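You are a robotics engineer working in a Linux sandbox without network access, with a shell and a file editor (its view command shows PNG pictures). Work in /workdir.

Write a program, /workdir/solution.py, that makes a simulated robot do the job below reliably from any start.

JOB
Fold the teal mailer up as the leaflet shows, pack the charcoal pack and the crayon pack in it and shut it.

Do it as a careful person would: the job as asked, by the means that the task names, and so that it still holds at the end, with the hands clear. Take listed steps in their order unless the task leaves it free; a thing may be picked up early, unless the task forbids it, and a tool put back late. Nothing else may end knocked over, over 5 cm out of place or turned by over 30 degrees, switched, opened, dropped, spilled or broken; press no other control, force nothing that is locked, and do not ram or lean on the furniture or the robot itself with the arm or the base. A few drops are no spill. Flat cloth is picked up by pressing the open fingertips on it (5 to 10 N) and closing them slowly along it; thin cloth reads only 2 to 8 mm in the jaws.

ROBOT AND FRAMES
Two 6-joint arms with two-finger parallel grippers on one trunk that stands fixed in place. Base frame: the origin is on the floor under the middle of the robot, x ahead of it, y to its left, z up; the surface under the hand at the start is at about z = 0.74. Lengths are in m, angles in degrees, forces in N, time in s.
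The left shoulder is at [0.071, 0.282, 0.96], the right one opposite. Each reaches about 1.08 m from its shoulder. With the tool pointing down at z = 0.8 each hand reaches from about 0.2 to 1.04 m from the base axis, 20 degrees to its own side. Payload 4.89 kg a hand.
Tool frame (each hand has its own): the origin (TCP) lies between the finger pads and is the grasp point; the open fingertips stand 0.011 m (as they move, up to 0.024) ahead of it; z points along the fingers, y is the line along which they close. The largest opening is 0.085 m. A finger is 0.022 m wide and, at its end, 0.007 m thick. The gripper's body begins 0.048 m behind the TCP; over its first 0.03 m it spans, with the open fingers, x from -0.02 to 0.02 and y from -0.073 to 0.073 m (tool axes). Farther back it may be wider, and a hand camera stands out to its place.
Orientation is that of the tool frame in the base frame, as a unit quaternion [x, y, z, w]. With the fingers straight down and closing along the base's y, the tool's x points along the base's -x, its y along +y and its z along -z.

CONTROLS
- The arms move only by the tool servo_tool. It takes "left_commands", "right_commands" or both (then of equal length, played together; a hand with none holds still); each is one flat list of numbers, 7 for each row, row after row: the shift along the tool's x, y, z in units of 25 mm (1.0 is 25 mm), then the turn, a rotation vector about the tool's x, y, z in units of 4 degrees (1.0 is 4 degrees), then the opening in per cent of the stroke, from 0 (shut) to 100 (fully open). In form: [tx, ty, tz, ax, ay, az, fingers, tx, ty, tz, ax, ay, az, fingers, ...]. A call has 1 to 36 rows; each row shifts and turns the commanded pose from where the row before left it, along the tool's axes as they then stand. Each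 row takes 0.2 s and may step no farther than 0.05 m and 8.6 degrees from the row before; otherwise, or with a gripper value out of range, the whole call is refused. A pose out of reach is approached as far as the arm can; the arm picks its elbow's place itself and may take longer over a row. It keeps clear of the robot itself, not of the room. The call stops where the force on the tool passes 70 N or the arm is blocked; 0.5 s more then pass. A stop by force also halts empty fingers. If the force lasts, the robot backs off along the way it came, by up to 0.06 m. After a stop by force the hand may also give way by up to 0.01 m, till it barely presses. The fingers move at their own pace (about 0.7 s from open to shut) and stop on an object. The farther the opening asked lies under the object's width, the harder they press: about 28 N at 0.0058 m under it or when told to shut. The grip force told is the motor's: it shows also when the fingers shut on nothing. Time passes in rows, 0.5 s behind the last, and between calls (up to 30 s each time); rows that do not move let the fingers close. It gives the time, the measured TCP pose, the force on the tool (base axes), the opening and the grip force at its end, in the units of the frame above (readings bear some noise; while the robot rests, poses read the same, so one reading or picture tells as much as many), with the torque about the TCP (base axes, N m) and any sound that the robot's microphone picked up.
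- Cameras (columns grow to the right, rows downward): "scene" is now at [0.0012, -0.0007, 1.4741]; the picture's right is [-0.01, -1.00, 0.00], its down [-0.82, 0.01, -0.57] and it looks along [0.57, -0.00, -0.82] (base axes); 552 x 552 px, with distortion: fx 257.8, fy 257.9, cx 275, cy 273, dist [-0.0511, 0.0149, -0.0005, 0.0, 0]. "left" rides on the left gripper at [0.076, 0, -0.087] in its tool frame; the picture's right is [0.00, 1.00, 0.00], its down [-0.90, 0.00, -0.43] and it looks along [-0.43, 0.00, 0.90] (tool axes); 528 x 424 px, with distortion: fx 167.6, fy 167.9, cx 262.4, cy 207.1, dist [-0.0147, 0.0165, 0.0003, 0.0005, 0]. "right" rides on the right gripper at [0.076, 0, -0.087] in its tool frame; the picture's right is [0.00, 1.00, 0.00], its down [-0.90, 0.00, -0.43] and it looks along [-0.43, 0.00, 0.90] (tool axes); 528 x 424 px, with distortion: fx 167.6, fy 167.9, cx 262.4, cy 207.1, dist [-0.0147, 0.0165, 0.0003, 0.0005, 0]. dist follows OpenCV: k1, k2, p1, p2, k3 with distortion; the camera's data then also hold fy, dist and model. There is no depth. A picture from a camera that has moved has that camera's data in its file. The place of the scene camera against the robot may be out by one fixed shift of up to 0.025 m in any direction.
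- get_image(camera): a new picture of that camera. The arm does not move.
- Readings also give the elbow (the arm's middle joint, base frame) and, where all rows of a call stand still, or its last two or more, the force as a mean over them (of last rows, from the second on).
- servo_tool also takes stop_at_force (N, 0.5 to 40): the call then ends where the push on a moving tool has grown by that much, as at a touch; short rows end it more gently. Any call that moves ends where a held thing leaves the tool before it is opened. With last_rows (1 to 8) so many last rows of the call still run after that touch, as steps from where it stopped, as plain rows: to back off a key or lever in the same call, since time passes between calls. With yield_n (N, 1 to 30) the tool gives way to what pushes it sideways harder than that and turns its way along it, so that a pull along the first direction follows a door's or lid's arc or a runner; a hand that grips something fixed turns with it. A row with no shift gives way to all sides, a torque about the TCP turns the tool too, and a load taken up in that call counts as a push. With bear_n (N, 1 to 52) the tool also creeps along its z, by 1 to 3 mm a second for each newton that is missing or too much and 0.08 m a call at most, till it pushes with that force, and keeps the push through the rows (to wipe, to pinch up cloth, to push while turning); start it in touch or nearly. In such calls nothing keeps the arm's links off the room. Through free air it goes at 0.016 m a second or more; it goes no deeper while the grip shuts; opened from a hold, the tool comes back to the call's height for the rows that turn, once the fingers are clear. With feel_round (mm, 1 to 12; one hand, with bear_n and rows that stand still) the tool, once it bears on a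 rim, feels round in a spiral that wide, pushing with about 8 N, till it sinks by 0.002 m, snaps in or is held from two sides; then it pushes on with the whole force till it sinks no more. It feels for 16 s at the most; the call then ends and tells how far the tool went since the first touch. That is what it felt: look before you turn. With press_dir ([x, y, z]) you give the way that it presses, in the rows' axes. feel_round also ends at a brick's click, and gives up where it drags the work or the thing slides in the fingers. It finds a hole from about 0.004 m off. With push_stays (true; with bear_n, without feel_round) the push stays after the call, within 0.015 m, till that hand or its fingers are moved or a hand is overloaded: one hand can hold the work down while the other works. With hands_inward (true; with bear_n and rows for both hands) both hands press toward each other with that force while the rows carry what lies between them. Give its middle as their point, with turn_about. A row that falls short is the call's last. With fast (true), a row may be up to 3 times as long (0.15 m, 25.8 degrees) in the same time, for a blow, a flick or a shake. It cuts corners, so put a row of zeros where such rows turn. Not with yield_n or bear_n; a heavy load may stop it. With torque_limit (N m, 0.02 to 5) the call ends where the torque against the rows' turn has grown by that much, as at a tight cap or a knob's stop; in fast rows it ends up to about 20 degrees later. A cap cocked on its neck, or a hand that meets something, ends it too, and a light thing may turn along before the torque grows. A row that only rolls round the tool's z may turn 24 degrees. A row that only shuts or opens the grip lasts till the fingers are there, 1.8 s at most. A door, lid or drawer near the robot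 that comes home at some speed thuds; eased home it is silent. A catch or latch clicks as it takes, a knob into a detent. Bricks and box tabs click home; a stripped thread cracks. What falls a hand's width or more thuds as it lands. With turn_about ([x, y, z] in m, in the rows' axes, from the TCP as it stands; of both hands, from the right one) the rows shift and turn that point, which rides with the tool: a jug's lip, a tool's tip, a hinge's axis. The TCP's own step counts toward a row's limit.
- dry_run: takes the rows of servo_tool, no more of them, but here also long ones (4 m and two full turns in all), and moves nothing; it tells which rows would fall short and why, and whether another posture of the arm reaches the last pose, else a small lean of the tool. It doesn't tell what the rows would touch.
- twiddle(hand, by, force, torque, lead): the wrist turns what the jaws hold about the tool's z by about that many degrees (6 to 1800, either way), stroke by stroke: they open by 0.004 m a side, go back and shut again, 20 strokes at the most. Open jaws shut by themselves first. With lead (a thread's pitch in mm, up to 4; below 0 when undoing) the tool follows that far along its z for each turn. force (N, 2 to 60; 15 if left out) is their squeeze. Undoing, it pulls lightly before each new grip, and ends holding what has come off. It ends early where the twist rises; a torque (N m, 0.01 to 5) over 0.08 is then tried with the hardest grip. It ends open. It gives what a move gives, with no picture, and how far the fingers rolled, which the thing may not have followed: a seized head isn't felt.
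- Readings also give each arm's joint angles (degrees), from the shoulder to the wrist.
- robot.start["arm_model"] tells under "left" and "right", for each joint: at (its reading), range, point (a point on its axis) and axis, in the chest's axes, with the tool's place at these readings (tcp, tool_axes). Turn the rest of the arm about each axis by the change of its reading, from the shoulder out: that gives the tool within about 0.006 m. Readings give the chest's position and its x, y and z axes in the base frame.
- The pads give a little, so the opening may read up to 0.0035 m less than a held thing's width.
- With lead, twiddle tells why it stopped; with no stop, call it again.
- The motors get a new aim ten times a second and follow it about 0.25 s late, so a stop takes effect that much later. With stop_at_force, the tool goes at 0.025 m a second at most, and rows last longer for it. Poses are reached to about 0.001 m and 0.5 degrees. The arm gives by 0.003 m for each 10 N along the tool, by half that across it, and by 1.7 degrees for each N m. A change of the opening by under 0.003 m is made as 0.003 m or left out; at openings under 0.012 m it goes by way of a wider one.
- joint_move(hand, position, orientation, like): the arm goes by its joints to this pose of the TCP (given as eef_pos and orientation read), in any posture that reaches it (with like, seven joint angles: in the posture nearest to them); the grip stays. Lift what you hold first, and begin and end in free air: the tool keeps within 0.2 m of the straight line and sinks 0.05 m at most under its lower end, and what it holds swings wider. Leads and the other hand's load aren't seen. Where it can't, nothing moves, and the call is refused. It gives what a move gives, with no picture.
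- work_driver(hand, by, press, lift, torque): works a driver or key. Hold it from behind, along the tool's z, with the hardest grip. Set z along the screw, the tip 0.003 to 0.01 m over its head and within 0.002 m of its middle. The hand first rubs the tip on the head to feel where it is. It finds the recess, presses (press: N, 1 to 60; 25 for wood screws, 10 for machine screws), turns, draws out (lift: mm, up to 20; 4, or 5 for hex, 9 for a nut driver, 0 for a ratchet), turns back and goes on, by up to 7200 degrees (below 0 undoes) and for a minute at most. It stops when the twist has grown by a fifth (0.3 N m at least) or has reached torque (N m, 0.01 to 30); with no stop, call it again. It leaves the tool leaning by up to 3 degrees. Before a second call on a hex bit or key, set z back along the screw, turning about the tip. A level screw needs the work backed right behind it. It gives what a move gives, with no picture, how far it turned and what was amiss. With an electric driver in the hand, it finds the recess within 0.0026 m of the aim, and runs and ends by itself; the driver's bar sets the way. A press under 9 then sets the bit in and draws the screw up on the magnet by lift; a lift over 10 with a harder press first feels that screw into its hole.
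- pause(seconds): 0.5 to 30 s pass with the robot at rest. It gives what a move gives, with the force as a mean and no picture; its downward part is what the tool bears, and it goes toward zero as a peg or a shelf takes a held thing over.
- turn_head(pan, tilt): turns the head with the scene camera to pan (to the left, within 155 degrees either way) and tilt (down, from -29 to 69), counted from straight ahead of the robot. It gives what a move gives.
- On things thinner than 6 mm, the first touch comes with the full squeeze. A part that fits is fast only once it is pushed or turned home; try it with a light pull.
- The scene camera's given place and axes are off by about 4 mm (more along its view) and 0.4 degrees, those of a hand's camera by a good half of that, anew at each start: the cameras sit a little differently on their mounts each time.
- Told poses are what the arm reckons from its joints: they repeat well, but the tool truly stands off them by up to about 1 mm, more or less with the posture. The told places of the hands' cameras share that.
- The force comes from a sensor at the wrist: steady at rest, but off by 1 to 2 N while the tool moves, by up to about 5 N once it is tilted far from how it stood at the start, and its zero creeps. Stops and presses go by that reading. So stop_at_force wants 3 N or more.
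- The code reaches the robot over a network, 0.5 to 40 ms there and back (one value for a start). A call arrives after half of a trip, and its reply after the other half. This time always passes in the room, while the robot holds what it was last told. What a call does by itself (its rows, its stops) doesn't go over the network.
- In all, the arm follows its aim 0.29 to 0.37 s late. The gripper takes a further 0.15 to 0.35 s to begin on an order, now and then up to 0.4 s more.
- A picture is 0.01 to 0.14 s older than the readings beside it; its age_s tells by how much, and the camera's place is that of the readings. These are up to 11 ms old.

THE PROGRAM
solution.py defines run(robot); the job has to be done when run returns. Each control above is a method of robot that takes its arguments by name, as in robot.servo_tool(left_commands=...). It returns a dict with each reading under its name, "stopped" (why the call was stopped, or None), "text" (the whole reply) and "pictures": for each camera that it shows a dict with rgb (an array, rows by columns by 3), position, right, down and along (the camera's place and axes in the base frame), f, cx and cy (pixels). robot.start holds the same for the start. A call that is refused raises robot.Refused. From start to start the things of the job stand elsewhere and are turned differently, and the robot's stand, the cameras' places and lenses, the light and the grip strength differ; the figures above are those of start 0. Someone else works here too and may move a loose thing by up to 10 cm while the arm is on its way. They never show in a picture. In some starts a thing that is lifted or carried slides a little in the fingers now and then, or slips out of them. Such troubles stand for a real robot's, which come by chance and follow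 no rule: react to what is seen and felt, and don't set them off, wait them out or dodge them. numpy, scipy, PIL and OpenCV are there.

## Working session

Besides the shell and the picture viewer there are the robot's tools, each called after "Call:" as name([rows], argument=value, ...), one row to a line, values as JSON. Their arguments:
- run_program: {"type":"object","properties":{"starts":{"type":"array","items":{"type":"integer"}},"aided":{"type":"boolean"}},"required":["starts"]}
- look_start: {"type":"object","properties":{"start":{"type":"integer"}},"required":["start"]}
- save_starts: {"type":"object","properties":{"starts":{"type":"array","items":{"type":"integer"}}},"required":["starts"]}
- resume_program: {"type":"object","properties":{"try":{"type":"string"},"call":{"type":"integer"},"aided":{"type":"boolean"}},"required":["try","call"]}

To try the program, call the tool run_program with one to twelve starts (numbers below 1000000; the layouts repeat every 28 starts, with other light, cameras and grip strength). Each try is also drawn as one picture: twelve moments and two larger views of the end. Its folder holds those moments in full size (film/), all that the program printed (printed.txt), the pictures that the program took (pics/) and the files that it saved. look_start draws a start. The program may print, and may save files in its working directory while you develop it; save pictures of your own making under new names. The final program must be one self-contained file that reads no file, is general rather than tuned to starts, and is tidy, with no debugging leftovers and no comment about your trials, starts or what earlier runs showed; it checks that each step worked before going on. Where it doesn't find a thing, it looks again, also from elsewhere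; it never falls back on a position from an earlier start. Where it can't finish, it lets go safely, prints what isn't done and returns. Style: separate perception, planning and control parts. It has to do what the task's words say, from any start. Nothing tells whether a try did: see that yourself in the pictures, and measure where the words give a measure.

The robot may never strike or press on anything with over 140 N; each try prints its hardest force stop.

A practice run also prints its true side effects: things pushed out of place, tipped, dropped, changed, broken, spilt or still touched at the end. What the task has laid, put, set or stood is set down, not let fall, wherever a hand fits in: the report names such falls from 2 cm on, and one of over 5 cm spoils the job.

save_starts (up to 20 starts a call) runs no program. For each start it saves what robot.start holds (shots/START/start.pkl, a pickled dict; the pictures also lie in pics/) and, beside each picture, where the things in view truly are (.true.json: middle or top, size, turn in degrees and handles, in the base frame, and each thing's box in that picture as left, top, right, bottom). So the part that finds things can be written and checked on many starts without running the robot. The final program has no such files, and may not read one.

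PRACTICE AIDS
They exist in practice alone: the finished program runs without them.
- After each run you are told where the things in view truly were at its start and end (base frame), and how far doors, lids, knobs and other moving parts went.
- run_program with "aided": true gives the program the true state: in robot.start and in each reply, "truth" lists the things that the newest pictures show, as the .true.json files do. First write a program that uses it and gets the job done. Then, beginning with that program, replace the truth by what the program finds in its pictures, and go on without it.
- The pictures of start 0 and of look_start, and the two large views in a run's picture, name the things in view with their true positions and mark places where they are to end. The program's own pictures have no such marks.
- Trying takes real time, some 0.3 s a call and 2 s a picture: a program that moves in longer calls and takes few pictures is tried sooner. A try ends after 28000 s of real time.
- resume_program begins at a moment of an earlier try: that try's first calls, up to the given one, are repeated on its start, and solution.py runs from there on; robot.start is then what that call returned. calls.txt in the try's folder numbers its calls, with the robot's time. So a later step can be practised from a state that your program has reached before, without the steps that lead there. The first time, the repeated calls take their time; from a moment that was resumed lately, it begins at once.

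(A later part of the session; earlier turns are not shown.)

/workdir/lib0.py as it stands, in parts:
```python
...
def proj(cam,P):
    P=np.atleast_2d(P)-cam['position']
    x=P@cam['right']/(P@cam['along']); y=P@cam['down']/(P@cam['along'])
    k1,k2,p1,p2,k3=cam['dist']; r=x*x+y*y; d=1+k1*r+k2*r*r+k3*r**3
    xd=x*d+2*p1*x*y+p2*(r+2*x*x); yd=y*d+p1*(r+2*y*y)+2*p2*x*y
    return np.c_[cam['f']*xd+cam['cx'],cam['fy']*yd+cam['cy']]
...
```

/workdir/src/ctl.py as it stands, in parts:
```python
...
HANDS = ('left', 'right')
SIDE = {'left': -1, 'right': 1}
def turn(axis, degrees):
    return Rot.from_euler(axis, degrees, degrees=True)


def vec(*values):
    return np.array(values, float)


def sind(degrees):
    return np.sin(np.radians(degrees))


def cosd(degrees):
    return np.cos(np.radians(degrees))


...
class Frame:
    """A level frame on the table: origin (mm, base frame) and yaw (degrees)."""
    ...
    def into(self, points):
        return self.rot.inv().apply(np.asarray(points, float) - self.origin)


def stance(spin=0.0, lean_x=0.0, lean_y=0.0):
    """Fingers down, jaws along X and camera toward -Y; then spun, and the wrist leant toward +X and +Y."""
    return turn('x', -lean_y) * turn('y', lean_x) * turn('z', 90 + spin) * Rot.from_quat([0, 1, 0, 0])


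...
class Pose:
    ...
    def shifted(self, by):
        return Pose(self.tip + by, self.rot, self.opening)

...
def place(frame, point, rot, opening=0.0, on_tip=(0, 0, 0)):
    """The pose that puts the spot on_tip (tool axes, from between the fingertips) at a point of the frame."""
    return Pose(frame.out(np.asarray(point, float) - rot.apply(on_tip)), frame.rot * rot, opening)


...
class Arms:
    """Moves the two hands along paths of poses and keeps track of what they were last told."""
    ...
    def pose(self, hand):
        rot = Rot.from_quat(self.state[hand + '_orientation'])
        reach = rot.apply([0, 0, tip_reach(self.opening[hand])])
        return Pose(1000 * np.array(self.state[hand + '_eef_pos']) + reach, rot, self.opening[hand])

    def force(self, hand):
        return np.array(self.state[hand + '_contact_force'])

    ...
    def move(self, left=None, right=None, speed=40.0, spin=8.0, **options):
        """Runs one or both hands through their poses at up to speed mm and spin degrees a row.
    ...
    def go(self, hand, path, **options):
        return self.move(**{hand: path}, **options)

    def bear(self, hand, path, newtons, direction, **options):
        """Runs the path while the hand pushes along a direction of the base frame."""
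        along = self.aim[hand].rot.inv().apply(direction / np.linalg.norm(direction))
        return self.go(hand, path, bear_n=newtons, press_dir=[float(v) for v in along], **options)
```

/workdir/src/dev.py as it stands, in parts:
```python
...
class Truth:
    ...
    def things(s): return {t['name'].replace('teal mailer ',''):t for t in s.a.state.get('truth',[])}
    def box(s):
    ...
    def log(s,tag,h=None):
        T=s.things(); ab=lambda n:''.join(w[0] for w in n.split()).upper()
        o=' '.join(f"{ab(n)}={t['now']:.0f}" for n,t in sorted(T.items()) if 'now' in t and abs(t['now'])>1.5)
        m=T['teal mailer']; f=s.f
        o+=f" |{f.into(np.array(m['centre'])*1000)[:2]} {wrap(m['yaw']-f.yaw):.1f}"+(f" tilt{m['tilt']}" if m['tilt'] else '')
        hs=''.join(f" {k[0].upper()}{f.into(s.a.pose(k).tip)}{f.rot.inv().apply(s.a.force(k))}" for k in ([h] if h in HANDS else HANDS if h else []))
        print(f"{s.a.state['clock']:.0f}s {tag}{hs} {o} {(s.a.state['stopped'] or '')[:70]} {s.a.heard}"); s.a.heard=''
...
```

```bash
cd /workdir; ls; cat src/head.py; cat src/ctl.py
```

```text
__pycache__
base0.py
base1.py
exp.py
lib0.py
mk.sh
pics
runs
shots
solution.py
src
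start0
steps.py
v
import re

import cv2
import numpy as np
from scipy.spatial.transform import Rotation as Rot

# ---------------------------------------------------------------- geometry

HANDS = ('left', 'right')
SIDE = {'left': -1, 'right': 1}


def turn(axis, degrees):
    return Rot.from_euler(axis, degrees, degrees=True)


def vec(*values):
    return np.array(values, float)


def sind(degrees):
    return np.sin(np.radians(degrees))


def cosd(degrees):
    return np.cos(np.radians(degrees))


def wrap(degrees):
    return (degrees + 180) % 360 - 180


class Frame:
    """A level frame on the table: origin (mm, base frame) and yaw (degrees)."""

    def __init__(self, origin, yaw):
        self.origin, self.yaw = np.array(origin, float), float(yaw)
        self.rot = turn('z', self.yaw)

    def out(self, points):
        return self.rot.apply(points) + self.origin

    def into(self, points):
        return self.rot.inv().apply(np.asarray(points, float) - self.origin)


def stance(spin=0.0, lean_x=0.0, lean_y=0.0):
    """Fingers down, jaws along X and camera toward -Y; then spun, and the wrist leant toward +X and +Y."""
    return turn('x', -lean_y) * turn('y', lean_x) * turn('z', 90 + spin) * Rot.from_quat([0, 1, 0, 0])


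def tip_reach(opening):
    """How far the fingertips stand ahead of the TCP at this opening (mm)."""
    return np.sqrt(57.5 ** 2 - (opening / 2 - 5.7) ** 2) - 33.1


class Pose:
    """A hand's pose in the base frame: the point midway between the fingertips, the rotation, the opening."""

    def __init__(self, tip, rot, opening):
        self.tip, self.rot, self.opening = np.array(tip, float), rot, float(opening)

    @property
    def tcp(self):
        return self.tip - self.rot.apply([0, 0, tip_reach(self.opening)])

    def shifted(self, by):
        return Pose(self.tip + by, self.rot, self.opening)

    def toward(self, other, part):
        swing = Rot.from_rotvec((self.rot.inv() * other.rot).as_rotvec() * part)
        return Pose(self.tip + (other.tip - self.tip) * part, self.rot * swing,
                    self.opening + (other.opening - self.opening) * part)


def place(frame, point, rot, opening=0.0, on_tip=(0, 0, 0)):
    """The pose that puts the spot on_tip (tool axes, from between the fingertips) at a point of the frame."""
    return Pose(frame.out(np.asarray(point, float) - rot.apply(on_tip)), frame.rot * rot, opening)


# ----------------------------------------------------------------- control

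class Unfinished(Exception):
    """A step of the job could not be done."""


class Arms:
    """Moves the two hands along paths of poses and keeps track of what they were last told."""

    def __init__(self, robot):
        self.robot = robot
        self.state = robot.start
        self.opening = {h: min(85.0, 1000 * robot.start[h + '_width']) for h in HANDS}
        self.aim = {h: self.pose(h) for h in HANDS}
        self.heard = ''

    def pose(self, hand):
        rot = Rot.from_quat(self.state[hand + '_orientation'])
        reach = rot.apply([0, 0, tip_reach(self.opening[hand])])
        return Pose(1000 * np.array(self.state[hand + '_eef_pos']) + reach, rot, self.opening[hand])

    def force(self, hand):
        return np.array(self.state[hand + '_contact_force'])

    def width(self, hand):
        return 1000 * self.state[hand + '_width']

    def _steps(self, paths, speed, spin):
        """Cuts the hands' paths into equally many steps, one for each row."""
        steps = {h: [self.aim[h]] for h in paths}
        for i in range(max(len(path) for path in paths.values())):
            legs = {h: (steps[h][-1], path[min(i, len(path) - 1)]) for h, path in paths.items()}
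            count = 1
            for a, b in legs.values():
                angle = np.degrees((a.rot.inv() * b.rot).magnitude())
                length = max(np.linalg.norm(b.tip - a.tip), np.linalg.norm(b.tcp - a.tcp))
                count = max(count, int(np.ceil(max(length / speed, angle / spin) - 1e-6)))
            for h, (a, b) in legs.items():
                steps[h] += [a.toward(b, (k + 1) / count) for k in range(count)]
        return steps

    @staticmethod
    def _rows(steps):
        rows = []
        for a, b in zip(steps, steps[1:]):
            rows += list(a.rot.inv().apply(b.tcp - a.tcp) / 25)
            rows += list((a.rot.inv() * b.rot).as_rotvec(degrees=True) / 4)
            rows.append(np.clip(b.opening / 0.85, 0, 100))
        return [float(value) for value in rows]

    def move(self, left=None, right=None, speed=40.0, spin=8.0, **options):
        """Runs one or both hands through their poses at up to speed mm and spin degrees a row.

        Returns why the robot stopped short, or None."""
        paths = {h: p if isinstance(p, list) else [p] for h, p in zip(HANDS, (left, right)) if p is not None}
        steps = self._steps(paths, speed, spin)
        count = len(next(iter(steps.values()))) - 1
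        done, stopped = 0, None
        while done < count and not stopped:
            chunk = {h: [self.aim[h]] + steps[h][done + 1:done + 37] for h in paths}
            self.state = self.robot.servo_tool(**{h + '_commands': self._rows(chunk[h]) for h in paths}, **options)
            self.heard += ' '.join(line for line in self.state['text'].split('\n') if not re.match('clock|left_|right_|chest|head|stopped|.*joints allow', line))
            stopped = self.state['stopped']
            ran = len(next(iter(chunk.values()))) - 1
            if stopped:
                row = re.search(r'row (\d+)', stopped)
                ran = min(ran, int(row.group(1))) if row else ran
            for h in paths:
                self.opening[h] = chunk[h][ran].opening
            for h in HANDS:
                exact = h in paths and not stopped and 'bear_n' not in options
                self.aim[h] = chunk[h][-1] if exact else self.pose(h)
            done += ran
            if stopped and 'left the tool' in stopped and 'stop_at_force' not in options:
                stopped = None
                done -= 1
        return stopped

    def go(self, hand, path, **options):
        return self.move(**{hand: path}, **options)

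    def bear(self, hand, path, newtons, direction, **options):
        """Runs the path while the hand pushes along a direction of the base frame."""
        along = self.aim[hand].rot.inv().apply(direction / np.linalg.norm(direction))
        return self.go(hand, path, bear_n=newtons, press_dir=[float(v) for v in along], **options)
```

```bash
cd /workdir; cat src/dev.py; cat steps.py; cat exp.py; cat mk.sh; cat lib0.py; ls runs
```

```text
import time, pickle
np.set_printoptions(precision=1,suppress=True,linewidth=200)
class Truth:
    def __init__(s,arms): s.a=arms; s.f=None
    def things(s): return {t['name'].replace('teal mailer ',''):t for t in s.a.state.get('truth',[])}
    def box(s):
        T=s.things(); m=T['teal mailer']; c=np.array(m['centre'])*1000; yaw=m['yaw']
        # the parts' pivots give a finer yaw
        P=[];Q=[]
        for n,q in (('left outer wall',(-103.3,0)),('right outer wall',(103.3,0)),('front wall',(0,-54)),('back wall',(0,54))):
            if n in T: P.append(np.array(T[n]['pivot'][:2])*1000); Q.append(q)
        P.append(c[:2]);Q.append((0,0)); P=np.array(P);Q=np.array(Q,float)
        if len(P)>=4:
            p=(P-P.mean(0))@[1,1j]; q=(Q-Q.mean(0))@[1,1j]; y=np.degrees(np.angle((p*q.conj()).sum())); yaw=float(np.clip(yaw+wrap(y-yaw),yaw-.5,yaw+.5))
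        o=P.mean(0)-turn('z',yaw).apply([*Q.mean(0),0])[:2]
        s.f=Frame([o[0],o[1],740],yaw); return s.f
    def log(s,tag,h=None):
        T=s.things(); ab=lambda n:''.join(w[0] for w in n.split()).upper()
        o=' '.join(f"{ab(n)}={t['now']:.0f}" for n,t in sorted(T.items()) if 'now' in t and abs(t['now'])>1.5)
        m=T['teal mailer']; f=s.f
        o+=f" |{f.into(np.array(m['centre'])*1000)[:2]} {wrap(m['yaw']-f.yaw):.1f}"+(f" tilt{m['tilt']}" if m['tilt'] else '')
        hs=''.join(f" {k[0].upper()}{f.into(s.a.pose(k).tip)}{f.rot.inv().apply(s.a.force(k))}" for k in ([h] if h in HANDS else HANDS if h else []))
        print(f"{s.a.state['clock']:.0f}s {tag}{hs} {o} {(s.a.state['stopped'] or '')[:70]} {s.a.heard}"); s.a.heard=''
    def missing(s):
        print('listed:',sorted(''.join(w[0] for w in n.split()).upper() for n,t in s.things().items() if 'now' in t))
def hold(a,hand,f,point,rot,n=30):
    p=place(f,point,rot)
    a.go(hand,[p.shifted([0,0,25]),p.shifted([0,0,1.5])],speed=30)
    a.bear(hand,[a.aim[hand]]*3,n,vec(0,0,-1),push_stays=True)
def unhold(a,hand,up=25):
    a.go(hand,[a.aim[hand].shifted([0,0,up+9])]); a.aim[hand]=a.pose(hand)
def position(a,T):
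    goal=Frame([391+82,0,740],-90)
    for k in range(2):
        f=T.box()
        def at(fr,z): return {h:place(fr,(SIDE[h]*100,20,z),stance()) for h in HANDS}
        a.move(**{h:[at(f,25)[h],at(f,3.5)[h]] for h in HANDS})
        n=int(np.linalg.norm(goal.origin-f.origin)/8)+2
        fr=[Frame(f.origin+(goal.origin-f.origin)*i/n,f.yaw+(goal.yaw-f.yaw)*i/n) for i in range(n+1)]
        fr=[fr[0]]*4+fr+[fr[-1]]
        a.move(**{h:[at(x,3.5)[h] for x in fr] for h in HANDS},bear_n=12)
        a.move(**at(goal,30)); print(goal.into(T.box().origin),T.f.yaw)
def front(a,T):
    f=T.box(); X=70
    R=stance(0,0,-25); e=lambda y,z:place(f,(X,y,z),R,0,(-11,0,0))
    a.go('right',e(-135,30))
    hold(a,'left',f,(-45,22,5.5),stance(0,-20,8)); T.log('hold','left')
    def wall(d,r=50):
        R=stance(0,0,np.interp(d,[80,130],[-25,0]))
        return place(f,(X,-54-r*cosd(d)-1.5*sind(d),1.5+r*sind(d)-1.5*cosd(d)),R,0,(-11,0,0))
    def ramp(d,back): return e(-54-63*cosd(d)+back*sind(25),63*sind(d)-back*cosd(25))
    a.go('right',[e(-130,-35),ramp(0,40)],speed=25); T.log('under','right')
    a.go('right',[ramp(0,30),ramp(15,25),ramp(30,20),ramp(45,15)],speed=8); T.log('45','right')
    a.go('right',[wall(d) for d in (62,75,90,105,120,135,137,137)],speed=10); T.log('135','right')
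    a.go('right',[wall(d) for d in (120,100,80,65)]+[wall(65,100)],speed=20); T.log('rel','right')
def back_lift(a,T):
    f=T.box()
    unhold(a,'left'); T.log('left up','left')
    a.go('right',[place(f,(110,-60,130),stance(0,10)),place(f,(60,240,60),stance()),place(f,(60,295,10),stance())])
    hold(a,'left',f,(-45,0,5.5),stance(0,-20,0)); T.log('hold','left')
    e=lambda y,z:place(f,(60,y,z),stance(),0,(11,0,0))
    a.go('right',[e(283,0.8),e(279,0.8)],speed=5); T.log('edge','right')
    dirn=f.rot.apply([0,-1,0]); p=a.aim['right']
    D=[0,0,0,0,0,.3,.8,1.5,2.5,4,6,8,10,12,14,16,18,20,22,24,26,28,30,32,34,36]
    a.bear('right',[p.shifted(f.rot.apply([0,223*(cosd(d)-1),223*sind(d)])) for d in D],5,dirn); T.log('lift','right')
    a.go('right',a.aim['right'].shifted(f.rot.apply([0,60,0]))); T.log('rel','right')
def run(robot):
    a=Arms(robot); T=Truth(a); f=T.box()
    for rotate in (0,1):
        f=T.box()
        R=stance(0)
        e=lambda x,z,l=0:place(f,(x,0,z),stance(0,-l),0,(0,7,0))
        a.go('right',[e(250,130),e(250,10),e(240,0.6)]); 
        a.go('right',[e(228,0.6)],speed=2,stop_at_force=4); T.log('edge','right')
        x0=f.into(a.pose('right').tip)[0]-7
        r=x0-103.3-1.2
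        a.go('right',[e(103.3+r,0.6)]*2); T.log('push','right')
        for d in (2,4,7,10,13,16,20,25):
            a.go('right',e(103.3+r*cosd(d)-(0.01*d*d if 0 else 0),0.6+r*sind(d),1.3*d*rotate),speed=2); T.log(d,'right')
        a.go('right',a.aim['right'].shifted(f.rot.apply([40,0,0]))); T.log('rel','right')
cd /workdir; cat src/head.py src/ctl.py src/dev.py steps.py exp.py > solution.py; python3 -m py_compile solution.py
import numpy as np, cv2, pickle
from scipy.spatial.transform import Rotation as Rot
def proj(cam,P):
    P=np.atleast_2d(P)-cam['position']
    x=P@cam['right']/(P@cam['along']); y=P@cam['down']/(P@cam['along'])
    k1,k2,p1,p2,k3=cam['dist']; r=x*x+y*y; d=1+k1*r+k2*r*r+k3*r**3
    xd=x*d+2*p1*x*y+p2*(r+2*x*x); yd=y*d+p1*(r+2*y*y)+2*p2*x*y
    return np.c_[cam['f']*xd+cam['cx'],cam['fy']*yd+cam['cy']]
def ray(cam,uv):
    K=np.array([[cam['f'],0,cam['cx']],[0,cam['fy'],cam['cy']],[0,0,1.]])
    n=cv2.undistortPoints(np.array(uv,float).reshape(-1,1,2),K,np.array(cam['dist'],float)).reshape(-1,2)
    return n[:,:1]*cam['right']+n[:,1:]*cam['down']+cam['along']
def onz(cam,uv,z):
    d=ray(cam,uv); return cam['position']+d*((z-cam['position'][2])/d[:,2:])
003_start1
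004_start0
005_start0
006_start0
007_start0
008_start0
009_start0
010_start0
011_start0
012_start0
013_start0
014_start0
015_start0
016_start0
017_start0
018_start0
```

View /workdir/start0/pics/000_scene.png

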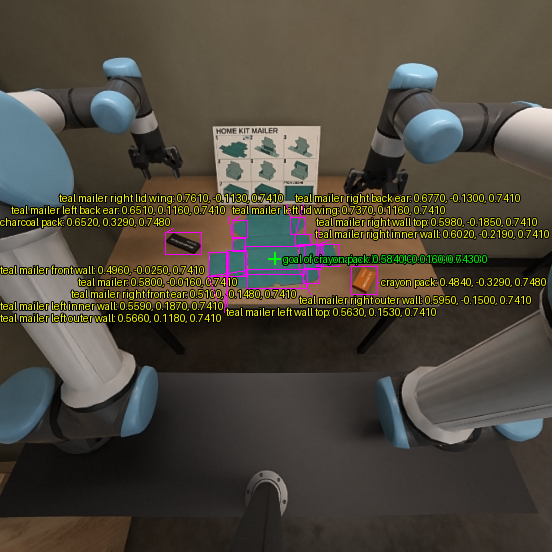

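```bash
cd /workdir; ls runs/018_start0 runs/018_start0/film runs/017_start0 v; cat runs/017_start0/printed.txt; cat runs/017_start0/calls.txt | cut -c1-120; cat runs/018_start0/printed.txt
```

```text
runs/017_start0:
calls.txt
film
film.png
pics
printed.txt
solution.py

runs/018_start0:
calls.txt
film
film.png
printed.txt
solution.py

runs/018_start0/film:
00_0s.png
01_8s.png
02_13s.png
03_26s.png
04_33s.png
05_42s.png
06_49s.png
07_54s.png
08_60s.png
09_72s.png
10_78s.png
11_81s.png

v:
a.png
b.png
r10.png
r11.png
r13.png
r9.png
[0.2 8.8 0. ] -90.21747579836654
[0.  0.2 0. ] -89.78169559442318
18s hold L[-45.2  22.6   4.1][-3.7 -6.9 26.4]  |[-0.  -0.2] -0.2  
19s under R[  69.5 -111.   -40.7][ 0.3 -1.7  0.5]  |[-0.  -0.2] -0.2  
22s 45 R[  70.4 -103.5   24.9][ 0.4 -3.6 -2.1] BW=2 FW=32 |[2.  4.8] 2.8 tilt2  
26s 135 R[ 68.5 -30.2  38. ][-0.6 -2.1  4.5] FW=126 |[2.  5.8] 2.8  
28s rel R[  69.8 -107.    86.6][ 0.7 -0.4  1. ] FW=64 |[2.  5.8] 2.8  
29s left up L[-46.2  19.2  25.5][-1.4  0.2  0.1] FW=64 |[0. 0.] 0.1  
35s hold L[-45.1  -0.3   3.2][-3.8 -6.3 27.8] FW=64 |[0. 0.] 0.1  
36s edge R[ 60.1 290.3   1.1][-0.2  0.1  0.2] FW=64 |[0. 0.] 0.1  
42s lift R[ 59.8 235.5 132.1][-0.1  0.4  0.1] FW=64 |[0. 0.] 0.1  
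44s rel R[ 59.  295.4 132. ][ 0.1 -0.2  0. ] FW=64 |[0. 0.] 0.1  
1 2.9 s servo_tool
2 7.8 s servo_tool
3 8.7 s servo_tool
4 9.8 s servo_tool
5 12.3 s servo_tool
6 13.2 s servo_tool
7 14.9 s servo_tool
8 16.4 s servo_tool
9 17.7 s servo_tool
10 19.4 s servo_tool
11 22.2 s servo_tool
12 25.8 s servo_tool
13 28.2 s servo_tool
14 29.1 s servo_tool
15 32.6 s servo_tool
16 33.9 s servo_tool
17 35.2 s servo_tool
18 36.5 s servo_tool
19 42.4 s servo_tool
20 43.7 s servo_tool
49s edge R[240.2   0.    1. ][1.9 1.  0.6] FW=64 |[-0.2  0. ] 0.2 stopped in row 6 (right hand): the force on the tool changed by as muc 
50s push R[239.8  -0.1  -0.1][ 3.6 -1.4  0.6] FW=64 |[-0.2  0. ] 0.2  
51s 2 R[239.6   0.3   4. ][ 3.6 -0.2  0.2] FW=64 |[-0.2  0. ] 0.2  
52s 4 R[239.2   0.4   8.4][ 3.6 -0.8  0.1] FW=64 RIW=2 ROW=2 RWT=2 |[-0.2  0. ] 0.2  
54s 7 R[238.4   0.1  15.4][ 3.   0.2 -0.2] FW=64 RIW=4 ROW=2 RWT=5 |[-0.2  0. ] 0.2  
56s 10 R[236.8   0.6  23.2][-0.4 -0.3  0. ] FW=64 |[-0.2  0. ] 0.2  
57s 13 R[236.    0.7  29.6][-0.1 -0.4 -0.3] FW=64 |[-0.2  0. ] 0.2  
58s 16 R[234.    0.4  36.3][-0.4  0.   0. ] FW=64 |[-0.2  0. ] 0.2  
60s 20 R[230.8   0.2  44.1][-0.1  0.1 -0.1] FW=64 |[-0.2  0. ] 0.2  
62s 25 R[226.7   0.3  54.8][-0.3 -0.1  0.2] FW=64 |[-0.2  0. ] 0.2  
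63s rel R[265.9   0.4  54.7][-0.5  0.2  0.3] FW=64 |[-0.2  0. ] 0.2  
67s edge R[240.1   0.4   0.4][1.9 1.5 0. ] FW=64 |[-0.2  0. ] 0.2 stopped in row 6 (right hand): the force on the tool changed by as muc 
68s push R[239.9   0.3   0.7][3.4 1.4 0.1] FW=64 |[-0.2  0. ] 0.2  
69s 2 R[239.9  -0.    5.3][ 2.8  1.6 -0.2] FW=64 |[-0.2  0. ] 0.2  
70s 4 R[239.4  -0.1  10. ][3.9 1.4 0.1] FW=64 RIW=2 ROW=2 RWT=2 |[-0.2  0. ] 0.2  
72s 7 R[237.2   0.6  17.1][ 0.2  0.3 -0.1] FW=64 |[-0.2  1. ] 0.2  
73s 10 R[236.6   0.7  24.6][ 0.3 -0.  -0.2] FW=64 |[-0.2  1. ] 0.2  
75s 13 R[234.8   0.2  31.4][ 0.8  0.6 -0.9] FW=64 |[-0.2  1. ] 0.2  
76s 16 R[233.1   0.4  38.4][ 1.3  1.  -1.5] FW=64 |[-0.2  1. ] 0.2  
78s 20 R[229.5   0.4  47.8][ 1.6  0.5 -1.6] FW=64 |[-0.2  1. ] 0.2  
80s 25 R[225.3   0.3  58.4][ 1.5  0.4 -1.9] FW=64 |[-0.2  1. ] 0.2  
81s rel R[264.7  -0.1  59. ][ 1.4  1.2 -1.8] FW=64 |[-0.2  1. ] 0.2  
```

View /workdir/runs/017_start0/film.png

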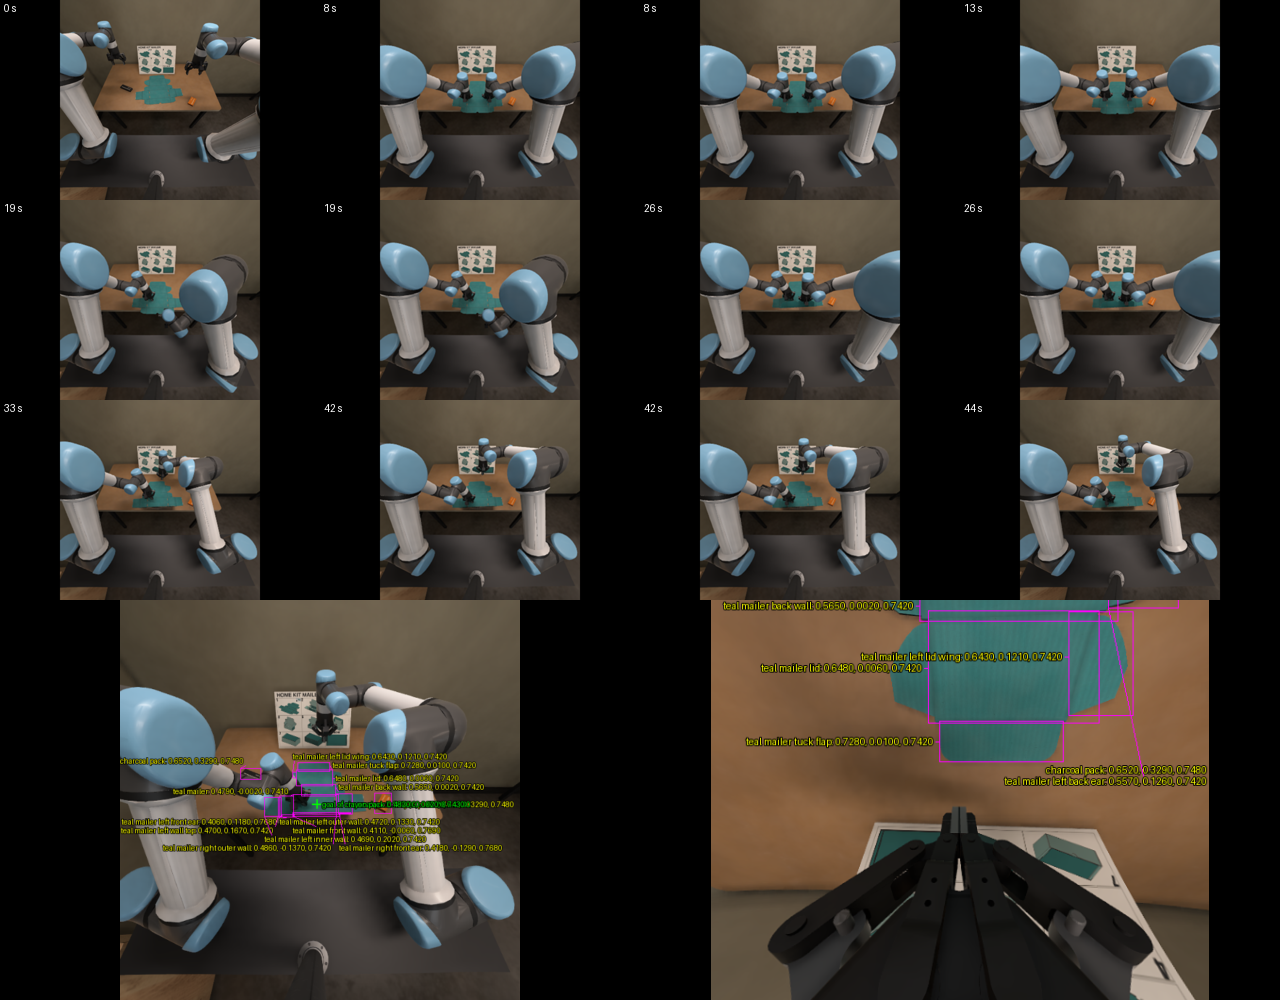

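```bash
cd /workdir; python3 -c "
import json
t=json.load(open('start0/pics/000_scene.true.json')) if __import__('os').path.exists('start0/pics/000_scene.true.json') else json.load(open('shots/0/pics/000_scene.true.json'))
for x in (t if isinstance(t,list) else t['things']): print(x)
" | cut -c1-420; ls shots/0/pics start0/pics
```

```text
{'name': 'teal mailer', 'centre': [0.58, -0.016, 0.741], 'size': [0.206, 0.108, 0.003], 'yaw': -84.0, 'tilt': 0, 'foot_top_z': [0.74, 0.743], 'box': [244, 246, 304, 274]}
{'name': 'charcoal pack', 'centre': [0.652, 0.329, 0.748], 'size': [0.13, 0.045, 0.017], 'yaw': 64.0, 'tilt': 0, 'foot_top_z': [0.74, 0.757], 'box': [165, 232, 201, 254]}
{'name': 'teal mailer inside', 'top': [0.584, -0.016, 0.743], 'size': [0.162, 0.081], 'yaw': -84.0}
{'name': 'crayon pack', 'centre': [0.484, -0.329, 0.748], 'size': [0.09, 0.052, 0.017], 'yaw': 147.0, 'tilt': 0, 'foot_top_z': [0.74, 0.757], 'box': [351, 266, 377, 294]}
{'name': 'teal mailer right inner wall', 'centre': [0.602, -0.219, 0.741], 'handles': [[0.604, -0.242, 0.741]], 'moves': 'turns', 'axis': [-0.99, -0.1, 0.0], 'pivot': [0.599, -0.188, 0.741], 'now': 0.0, 'shut_open': [90.0, 0.0], 'box': [318, 244, 339, 266]}
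{'name': 'teal mailer right wall top', 'centre': [0.598, -0.185, 0.741], 'moves': 'turns', 'axis': [-0.99, -0.1, 0.0], 'pivot': [0.598, -0.181, 0.741], 'now': 0.0, 'shut_open': [90.0, 0.0], 'box': [316, 245, 323, 266]}
{'name': 'teal mailer right front ear', 'centre': [0.51, -0.148, 0.741], 'handles': [[0.516, -0.166, 0.741]], 'moves': 'turns', 'axis': [-0.99, -0.1, 0.0], 'pivot': [0.505, -0.124, 0.741], 'now': -0.0, 'shut_open': [90.0, 0.0], 'box': [303, 268, 319, 283]}
{'name': 'teal mailer right outer wall', 'centre': [0.595, -0.15, 0.741], 'moves': 'turns', 'axis': [-0.99, -0.1, 0.0], 'pivot': [0.591, -0.119, 0.741], 'now': -0.0, 'shut_open': [90.0, 0.0], 'box': [299, 244, 321, 269]}
{'name': 'teal mailer left inner wall', 'centre': [0.559, 0.187, 0.741], 'handles': [[0.557, 0.21, 0.741]], 'moves': 'turns', 'axis': [0.99, 0.1, 0.0], 'pivot': [0.562, 0.156, 0.741], 'now': 0.0, 'shut_open': [90.0, 0.0], 'box': [208, 252, 226, 276]}
{'name': 'teal mailer left lid wing', 'centre': [0.737, 0.116, 0.741], 'handles': [[0.745, 0.14, 0.741]], 'moves': 'turns', 'axis': [0.99, 0.1, 0.0], 'pivot': [0.738, 0.093, 0.741], 'now': 0.0, 'shut_open': [90.0, 0.0], 'box': [232, 220, 247, 237]}
{'name': 'teal mailer left back ear', 'centre': [0.651, 0.116, 0.741], 'handles': [[0.645, 0.133, 0.741]], 'moves': 'turns', 'axis': [0.99, 0.1, 0.0], 'pivot': [0.656, 0.092, 0.741], 'now': 0.0, 'shut_open': [90.0, 0.0], 'box': [232, 238, 245, 251]}
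{'name': 'teal mailer left wall top', 'centre': [0.563, 0.153, 0.741], 'moves': 'turns', 'axis': [0.99, 0.1, 0.0], 'pivot': [0.563, 0.149, 0.741], 'now': 0.0, 'shut_open': [90.0, 0.0], 'box': [226, 252, 228, 275]}
{'name': 'teal mailer right back ear', 'centre': [0.677, -0.13, 0.741], 'handles': [[0.675, -0.149, 0.741]], 'moves': 'turns', 'axis': [-0.99, -0.1, 0.0], 'pivot': [0.677, -0.106, 0.741], 'now': 0.0, 'shut_open': [90.0, 0.0], 'box': [295, 234, 311, 245]}
{'name': 'teal mailer left outer wall', 'centre': [0.566, 0.118, 0.741], 'moves': 'turns', 'axis': [0.99, 0.1, 0.0], 'pivot': [0.57, 0.087, 0.741], 'now': -0.0, 'shut_open': [90.0, 0.0], 'box': [227, 250, 246, 276]}
{'name': 'teal mailer front wall', 'centre': [0.496, -0.025, 0.741], 'moves': 'turns', 'axis': [-0.1, 0.99, 0.0], 'pivot': [0.527, -0.022, 0.741], 'now': 0.0, 'shut_open': [90.0, 0.0], 'box': [247, 269, 307, 288]}
{'name': 'teal mailer right lid wing', 'centre': [0.761, -0.113, 0.741], 'handles': [[0.774, -0.134, 0.741]], 'moves': 'turns', 'axis': [-0.99, -0.1, 0.0], 'pivot': [0.757, -0.09, 0.741], 'now': 0.0, 'shut_open': [90.0, 0.0], 'box': [290, 217, 305, 234]}
shots/0/pics:
000_left.json
000_left.png
000_left.true.json
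000_right.json
000_right.png
000_right.true.json
000_scene.json
000_scene.png
000_scene.true.json

start0/pics:
000_left.json
000_left.png
000_right.json
000_right.png
000_scene.json
000_scene.png
```

```bash
cd /workdir; cat > montage.py <<'E'
import pickle,numpy as np,cv2
from lib0 import *
tiles=[]
for n in range(28):
    s=pickle.load(open(f'shots/{n}/start.pkl','rb')); c=s['pictures']['scene']
    xs=np.arange(1.35,0.25,-0.005); ys=np.arange(0.8,-0.8,-0.005)
    X,Y=np.meshgrid(xs,ys,indexing='ij'); uv=proj(c,np.c_[X.ravel(),Y.ravel(),np.full(X.size,.74)]).reshape(*X.shape,2).astype('f4')
    im=cv2.remap(c['rgb'],uv[...,0],uv[...,1],cv2.INTER_LINEAR).copy()
    for x in (.4,.6,.8,1.0): cv2.line(im,(150,int((1.35-x)/.005)),(170,int((1.35-x)/.005)),(255,255,0))
    cv2.putText(im,str(n),(4,20),0,.6,(255,255,255),2); tiles.append(im)
M=np.vstack([np.hstack(tiles[i*4:i*4+4]) for i in range(7)]); cv2.imwrite('v/a.png',M[...,::-1]); print(M.shape)
s=pickle.load(open('shots/0/start.pkl','rb')); print(s['arm_model']['right'])
E
python3 montage.py
```

```text
(1540, 1280, 3)
{'at': [2.01, 1.17, 0.0, 104.36, 105.55, 89.97, 2.1], 'range': [[-170.0, 170.0], [-95.0, 112.0], [0.0, 0.0], [2.0, 164.0], [-66.0, 273.0], [-170.0, 170.0], [-175.0, 175.0]], 'point': [[0.06, -0.42, 0.0], [0.0552, -0.2821, 0.0], [0.0552, -0.2821, 0.0], [0.0684, -0.4127, 0.4249], [0.4459, -0.3994, 0.32], [0.4414, -0.2725, 0.32], [0.5414, -0.2689, 0.22]], 'axis': [[0.0, 0.0, 1.0], [-0.0351, 0.9994, 0.0], [0.0, 0.0, 0.0], [-0.0351, 0.9994, 0.0], [0.0351, -0.9994, 0.0], [-0.9994, -0.0351, -0.0003], [0.0003, 0.0005, -1.0]], 'slides': [False, False, False, False, False, False, False], 'tcp': [0.5414, -0.2689, 0.078], 'tool_axes': [[-1.0, 0.0015, -0.0003], [0.0015, 1.0, 0.0005], [0.0003, 0.0005, -1.0]]}
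```

View /workdir/v/a.png

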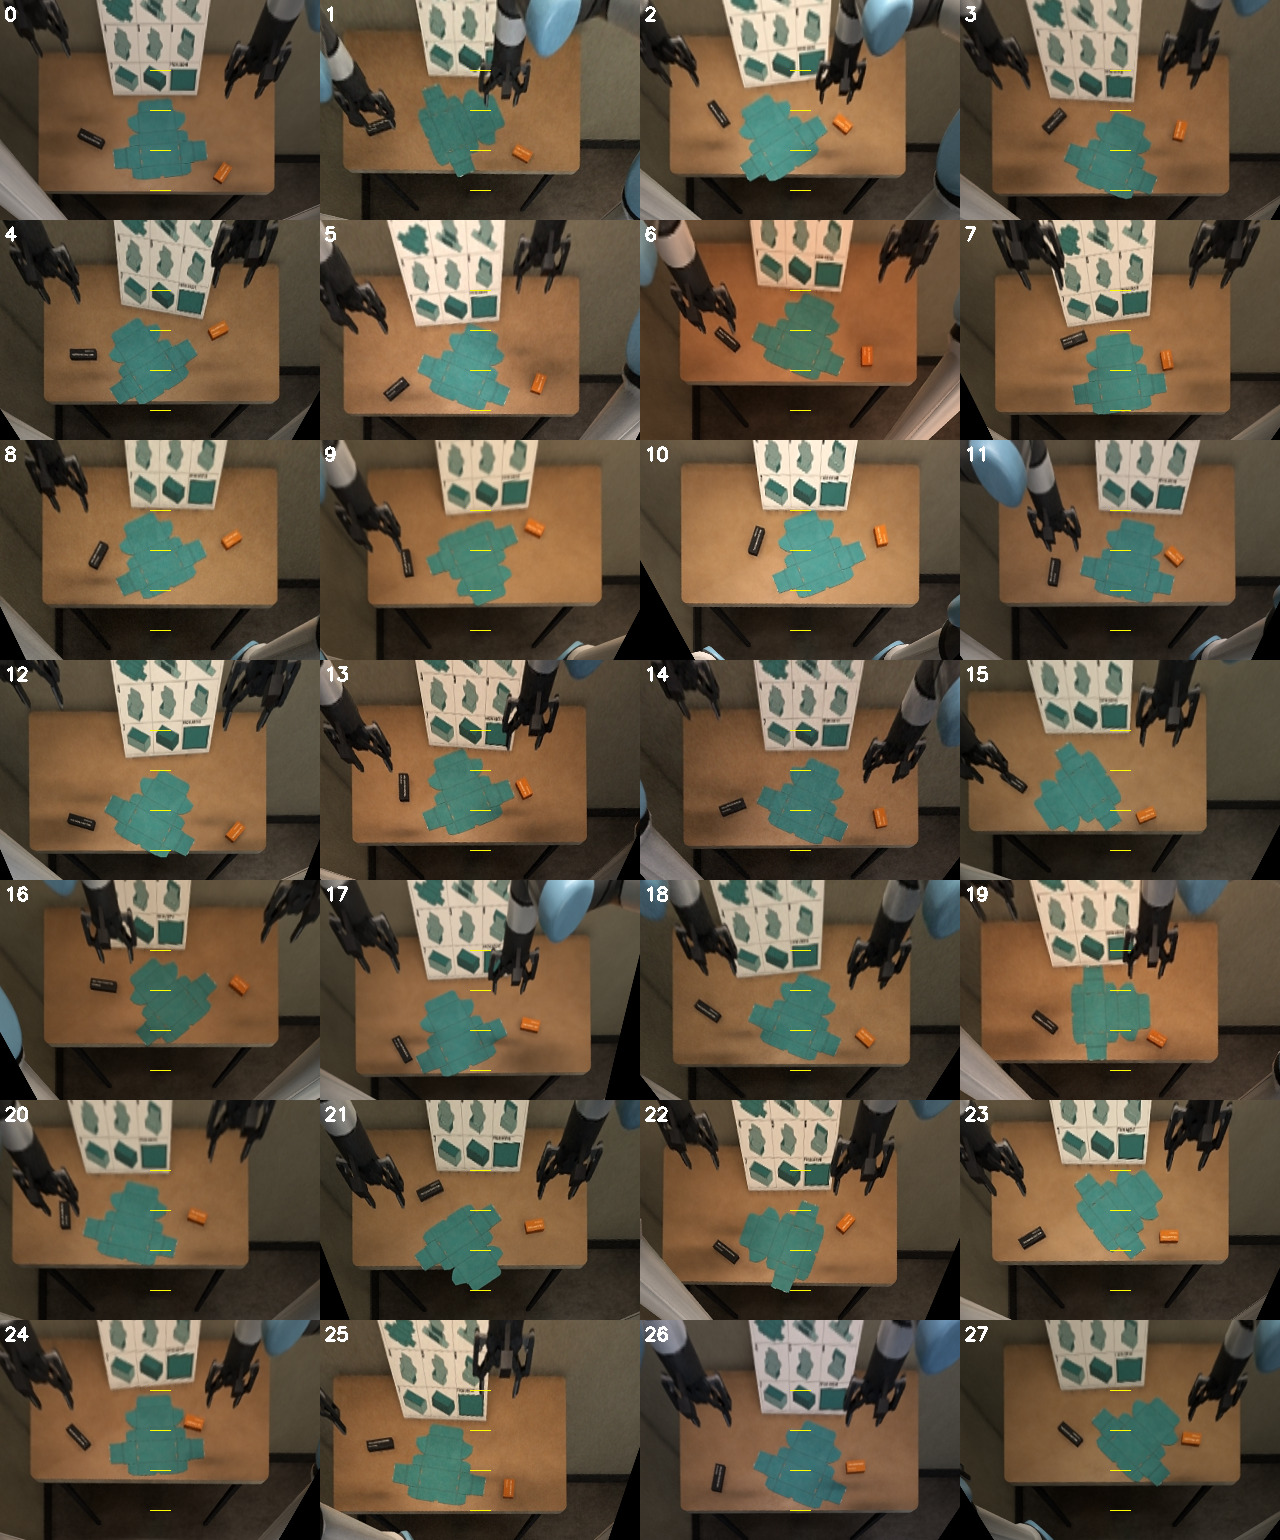

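```bash
cd /workdir
python3 - <<'E'
s=open('src/ctl.py').read()
s=s.replace('''def tip_reach(opening):''','''def slant(azimuth, lean, spin=0.0):
    """The wrist leant toward an azimuth (from +X toward +Y), jaws level and the camera on the upper side; then spun."""
    return turn('z', azimuth) * turn('y', lean) * stance(spin - 90)


def tip_reach(opening):''')
s=s.replace('''# ----------------------------------------------------------------- control''','''class Flap:
    """A panel on its crease: a point of the crease, the way it lies flat and the way it stands when folded."""

    def __init__(self, crease, flat, folded):
        self.crease, self.flat, self.folded = (np.array(v, float) for v in (crease, flat, folded))

    def point(self, angle, radius):
        return self.crease + radius * (self.flat * cosd(angle) + self.folded * sind(angle))

    def normal(self, angle):
        return self.folded * cosd(angle) - self.flat * sind(angle)

    def touch(self, frame, angle, radius, rot, opening=0.0, finger=0, gap=0.0):
        """The pose in which the shut fingertips, or one finger (1 or -1 along the tool's y), lie against its outer face."""
        normal = self.normal(angle)
        across = np.abs(rot.inv().apply(normal))
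        half = 11 * across[0] + (3.5 if finger else 7) * across[1]
        return place(frame, self.point(angle, radius) - normal * (1.5 + half + gap), rot, opening,
                     (0, finger * (opening / 2 + 3.5), 0))


# ----------------------------------------------------------------- control''')
open('src/ctl.py','w').write(s)
E
cat > steps.py <<'E'
EDGE=391
DOWN=vec(0,0,-1)
def hold(a,hand,f,point,rot,n=40,T=None):
    p=place(f,point,rot)
    a.go(hand,[p.shifted([0,0,25]),p.shifted([0,0,1.5])],speed=30)
    a.bear(hand,[a.aim[hand]]*3,n,DOWN,push_stays=True)
    if T: T.log('hold',hand)
    for k in range(2):
        F=a.force(hand)*[1,1,0]
        if np.linalg.norm(F)<3: break
        a.bear(hand,[a.aim[hand].shifted(F/6)]*2,n,DOWN,push_stays=True)
        if T: T.log('null',hand)
def unhold(a,hand,up=25):
    a.go(hand,[a.aim[hand].shifted([0,0,up+12])]); a.aim[hand]=a.pose(hand)
def position(a,T,behind,X=100,Y=20,up=25):
    goal=Frame([EDGE+behind,0,740],-90)
    for k in range(2):
        f=T.box()
        if np.linalg.norm(goal.origin-f.origin)<3 and abs(goal.yaw-f.yaw)<1: break
        def at(fr,z): return {h:place(fr,(SIDE[h]*X,Y,z),stance()) for h in HANDS}
        a.move(**{h:[at(f,up)[h],at(f,3.5)[h]] for h in HANDS})
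        n=int(np.linalg.norm(goal.origin-f.origin)/8)+2
        fr=[Frame(f.origin+(goal.origin-f.origin)*i/n,f.yaw+(goal.yaw-f.yaw)*i/n) for i in range(n+1)]
        fr=[fr[0]]*4+fr+[fr[-1]]
        a.move(**{h:[at(x,3.5)[h] for x in fr] for h in HANDS},bear_n=12)
        a.move(**at(goal,up)); print(goal.into(T.box().origin),T.f.yaw)
def back(a,T):
    f=T.box(); R=slant(25,60); A=stance(0,-15)
    ax=f.rot.apply(turn('z',25).apply([1,0,0]))
    under=place(f,(62,243,13),R)
    a.move(left=[place(f,(-45,-102,30),A)]*2+[place(f,(-45,-102,7),A)],right=[place(f,(130,200,80),stance(-30,20)),under.shifted(ax*60+[0,0,40]),under.shifted(ax*60)]); T.log('ready','both')
    a.go('left',place(f,(-45,-102,-5),A),speed=3); T.log('seesaw','left'); print(T.things().get('tuck flap',{}).get('centre'))
    a.go('right',under,speed=15); T.log('under','right')
    a.go('left',[place(f,(-45,-102,6),A)],speed=4); a.go('left',[place(f,(-45,-102,40),A)]); T.log('off','right')
    hold(a,'left',f,(-30,15,5.5),stance(0,-15,-15),T=T)
    lid=Flap((62,54,1.5),(0,1,0),(0,0,1))
    a.go('right',[lid.touch(f,d,189,R) for d in range(10,101,10)],speed=20); T.log('100','both')
    a.go('right',[lid.touch(f,d,189,R) for d in (90,75,60,45)],speed=30); T.log('45','both')
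    unhold(a,'left')
    hold(a,'left',f,(-150,-10,7),stance(0,-35,0),T=T)
    a.go('right',[lid.touch(f,d,189,R) for d in range(50,141,10)],speed=20); T.log('140','both')
    a.go('right',[lid.touch(f,d,189,R) for d in (130,115,100,85,70,60)],speed=30); T.log('rel','both')
    a.go('right',a.aim['right'].shifted(f.rot.apply([130,0,30])))
    unhold(a,'left')
E
cat > exp.py <<'E'
def run(robot):
    a=Arms(robot); T=Truth(a); f=T.box()
    position(a,T,55)
    back(a,T)
E
bash mk.sh
```

```text
(no output)
```

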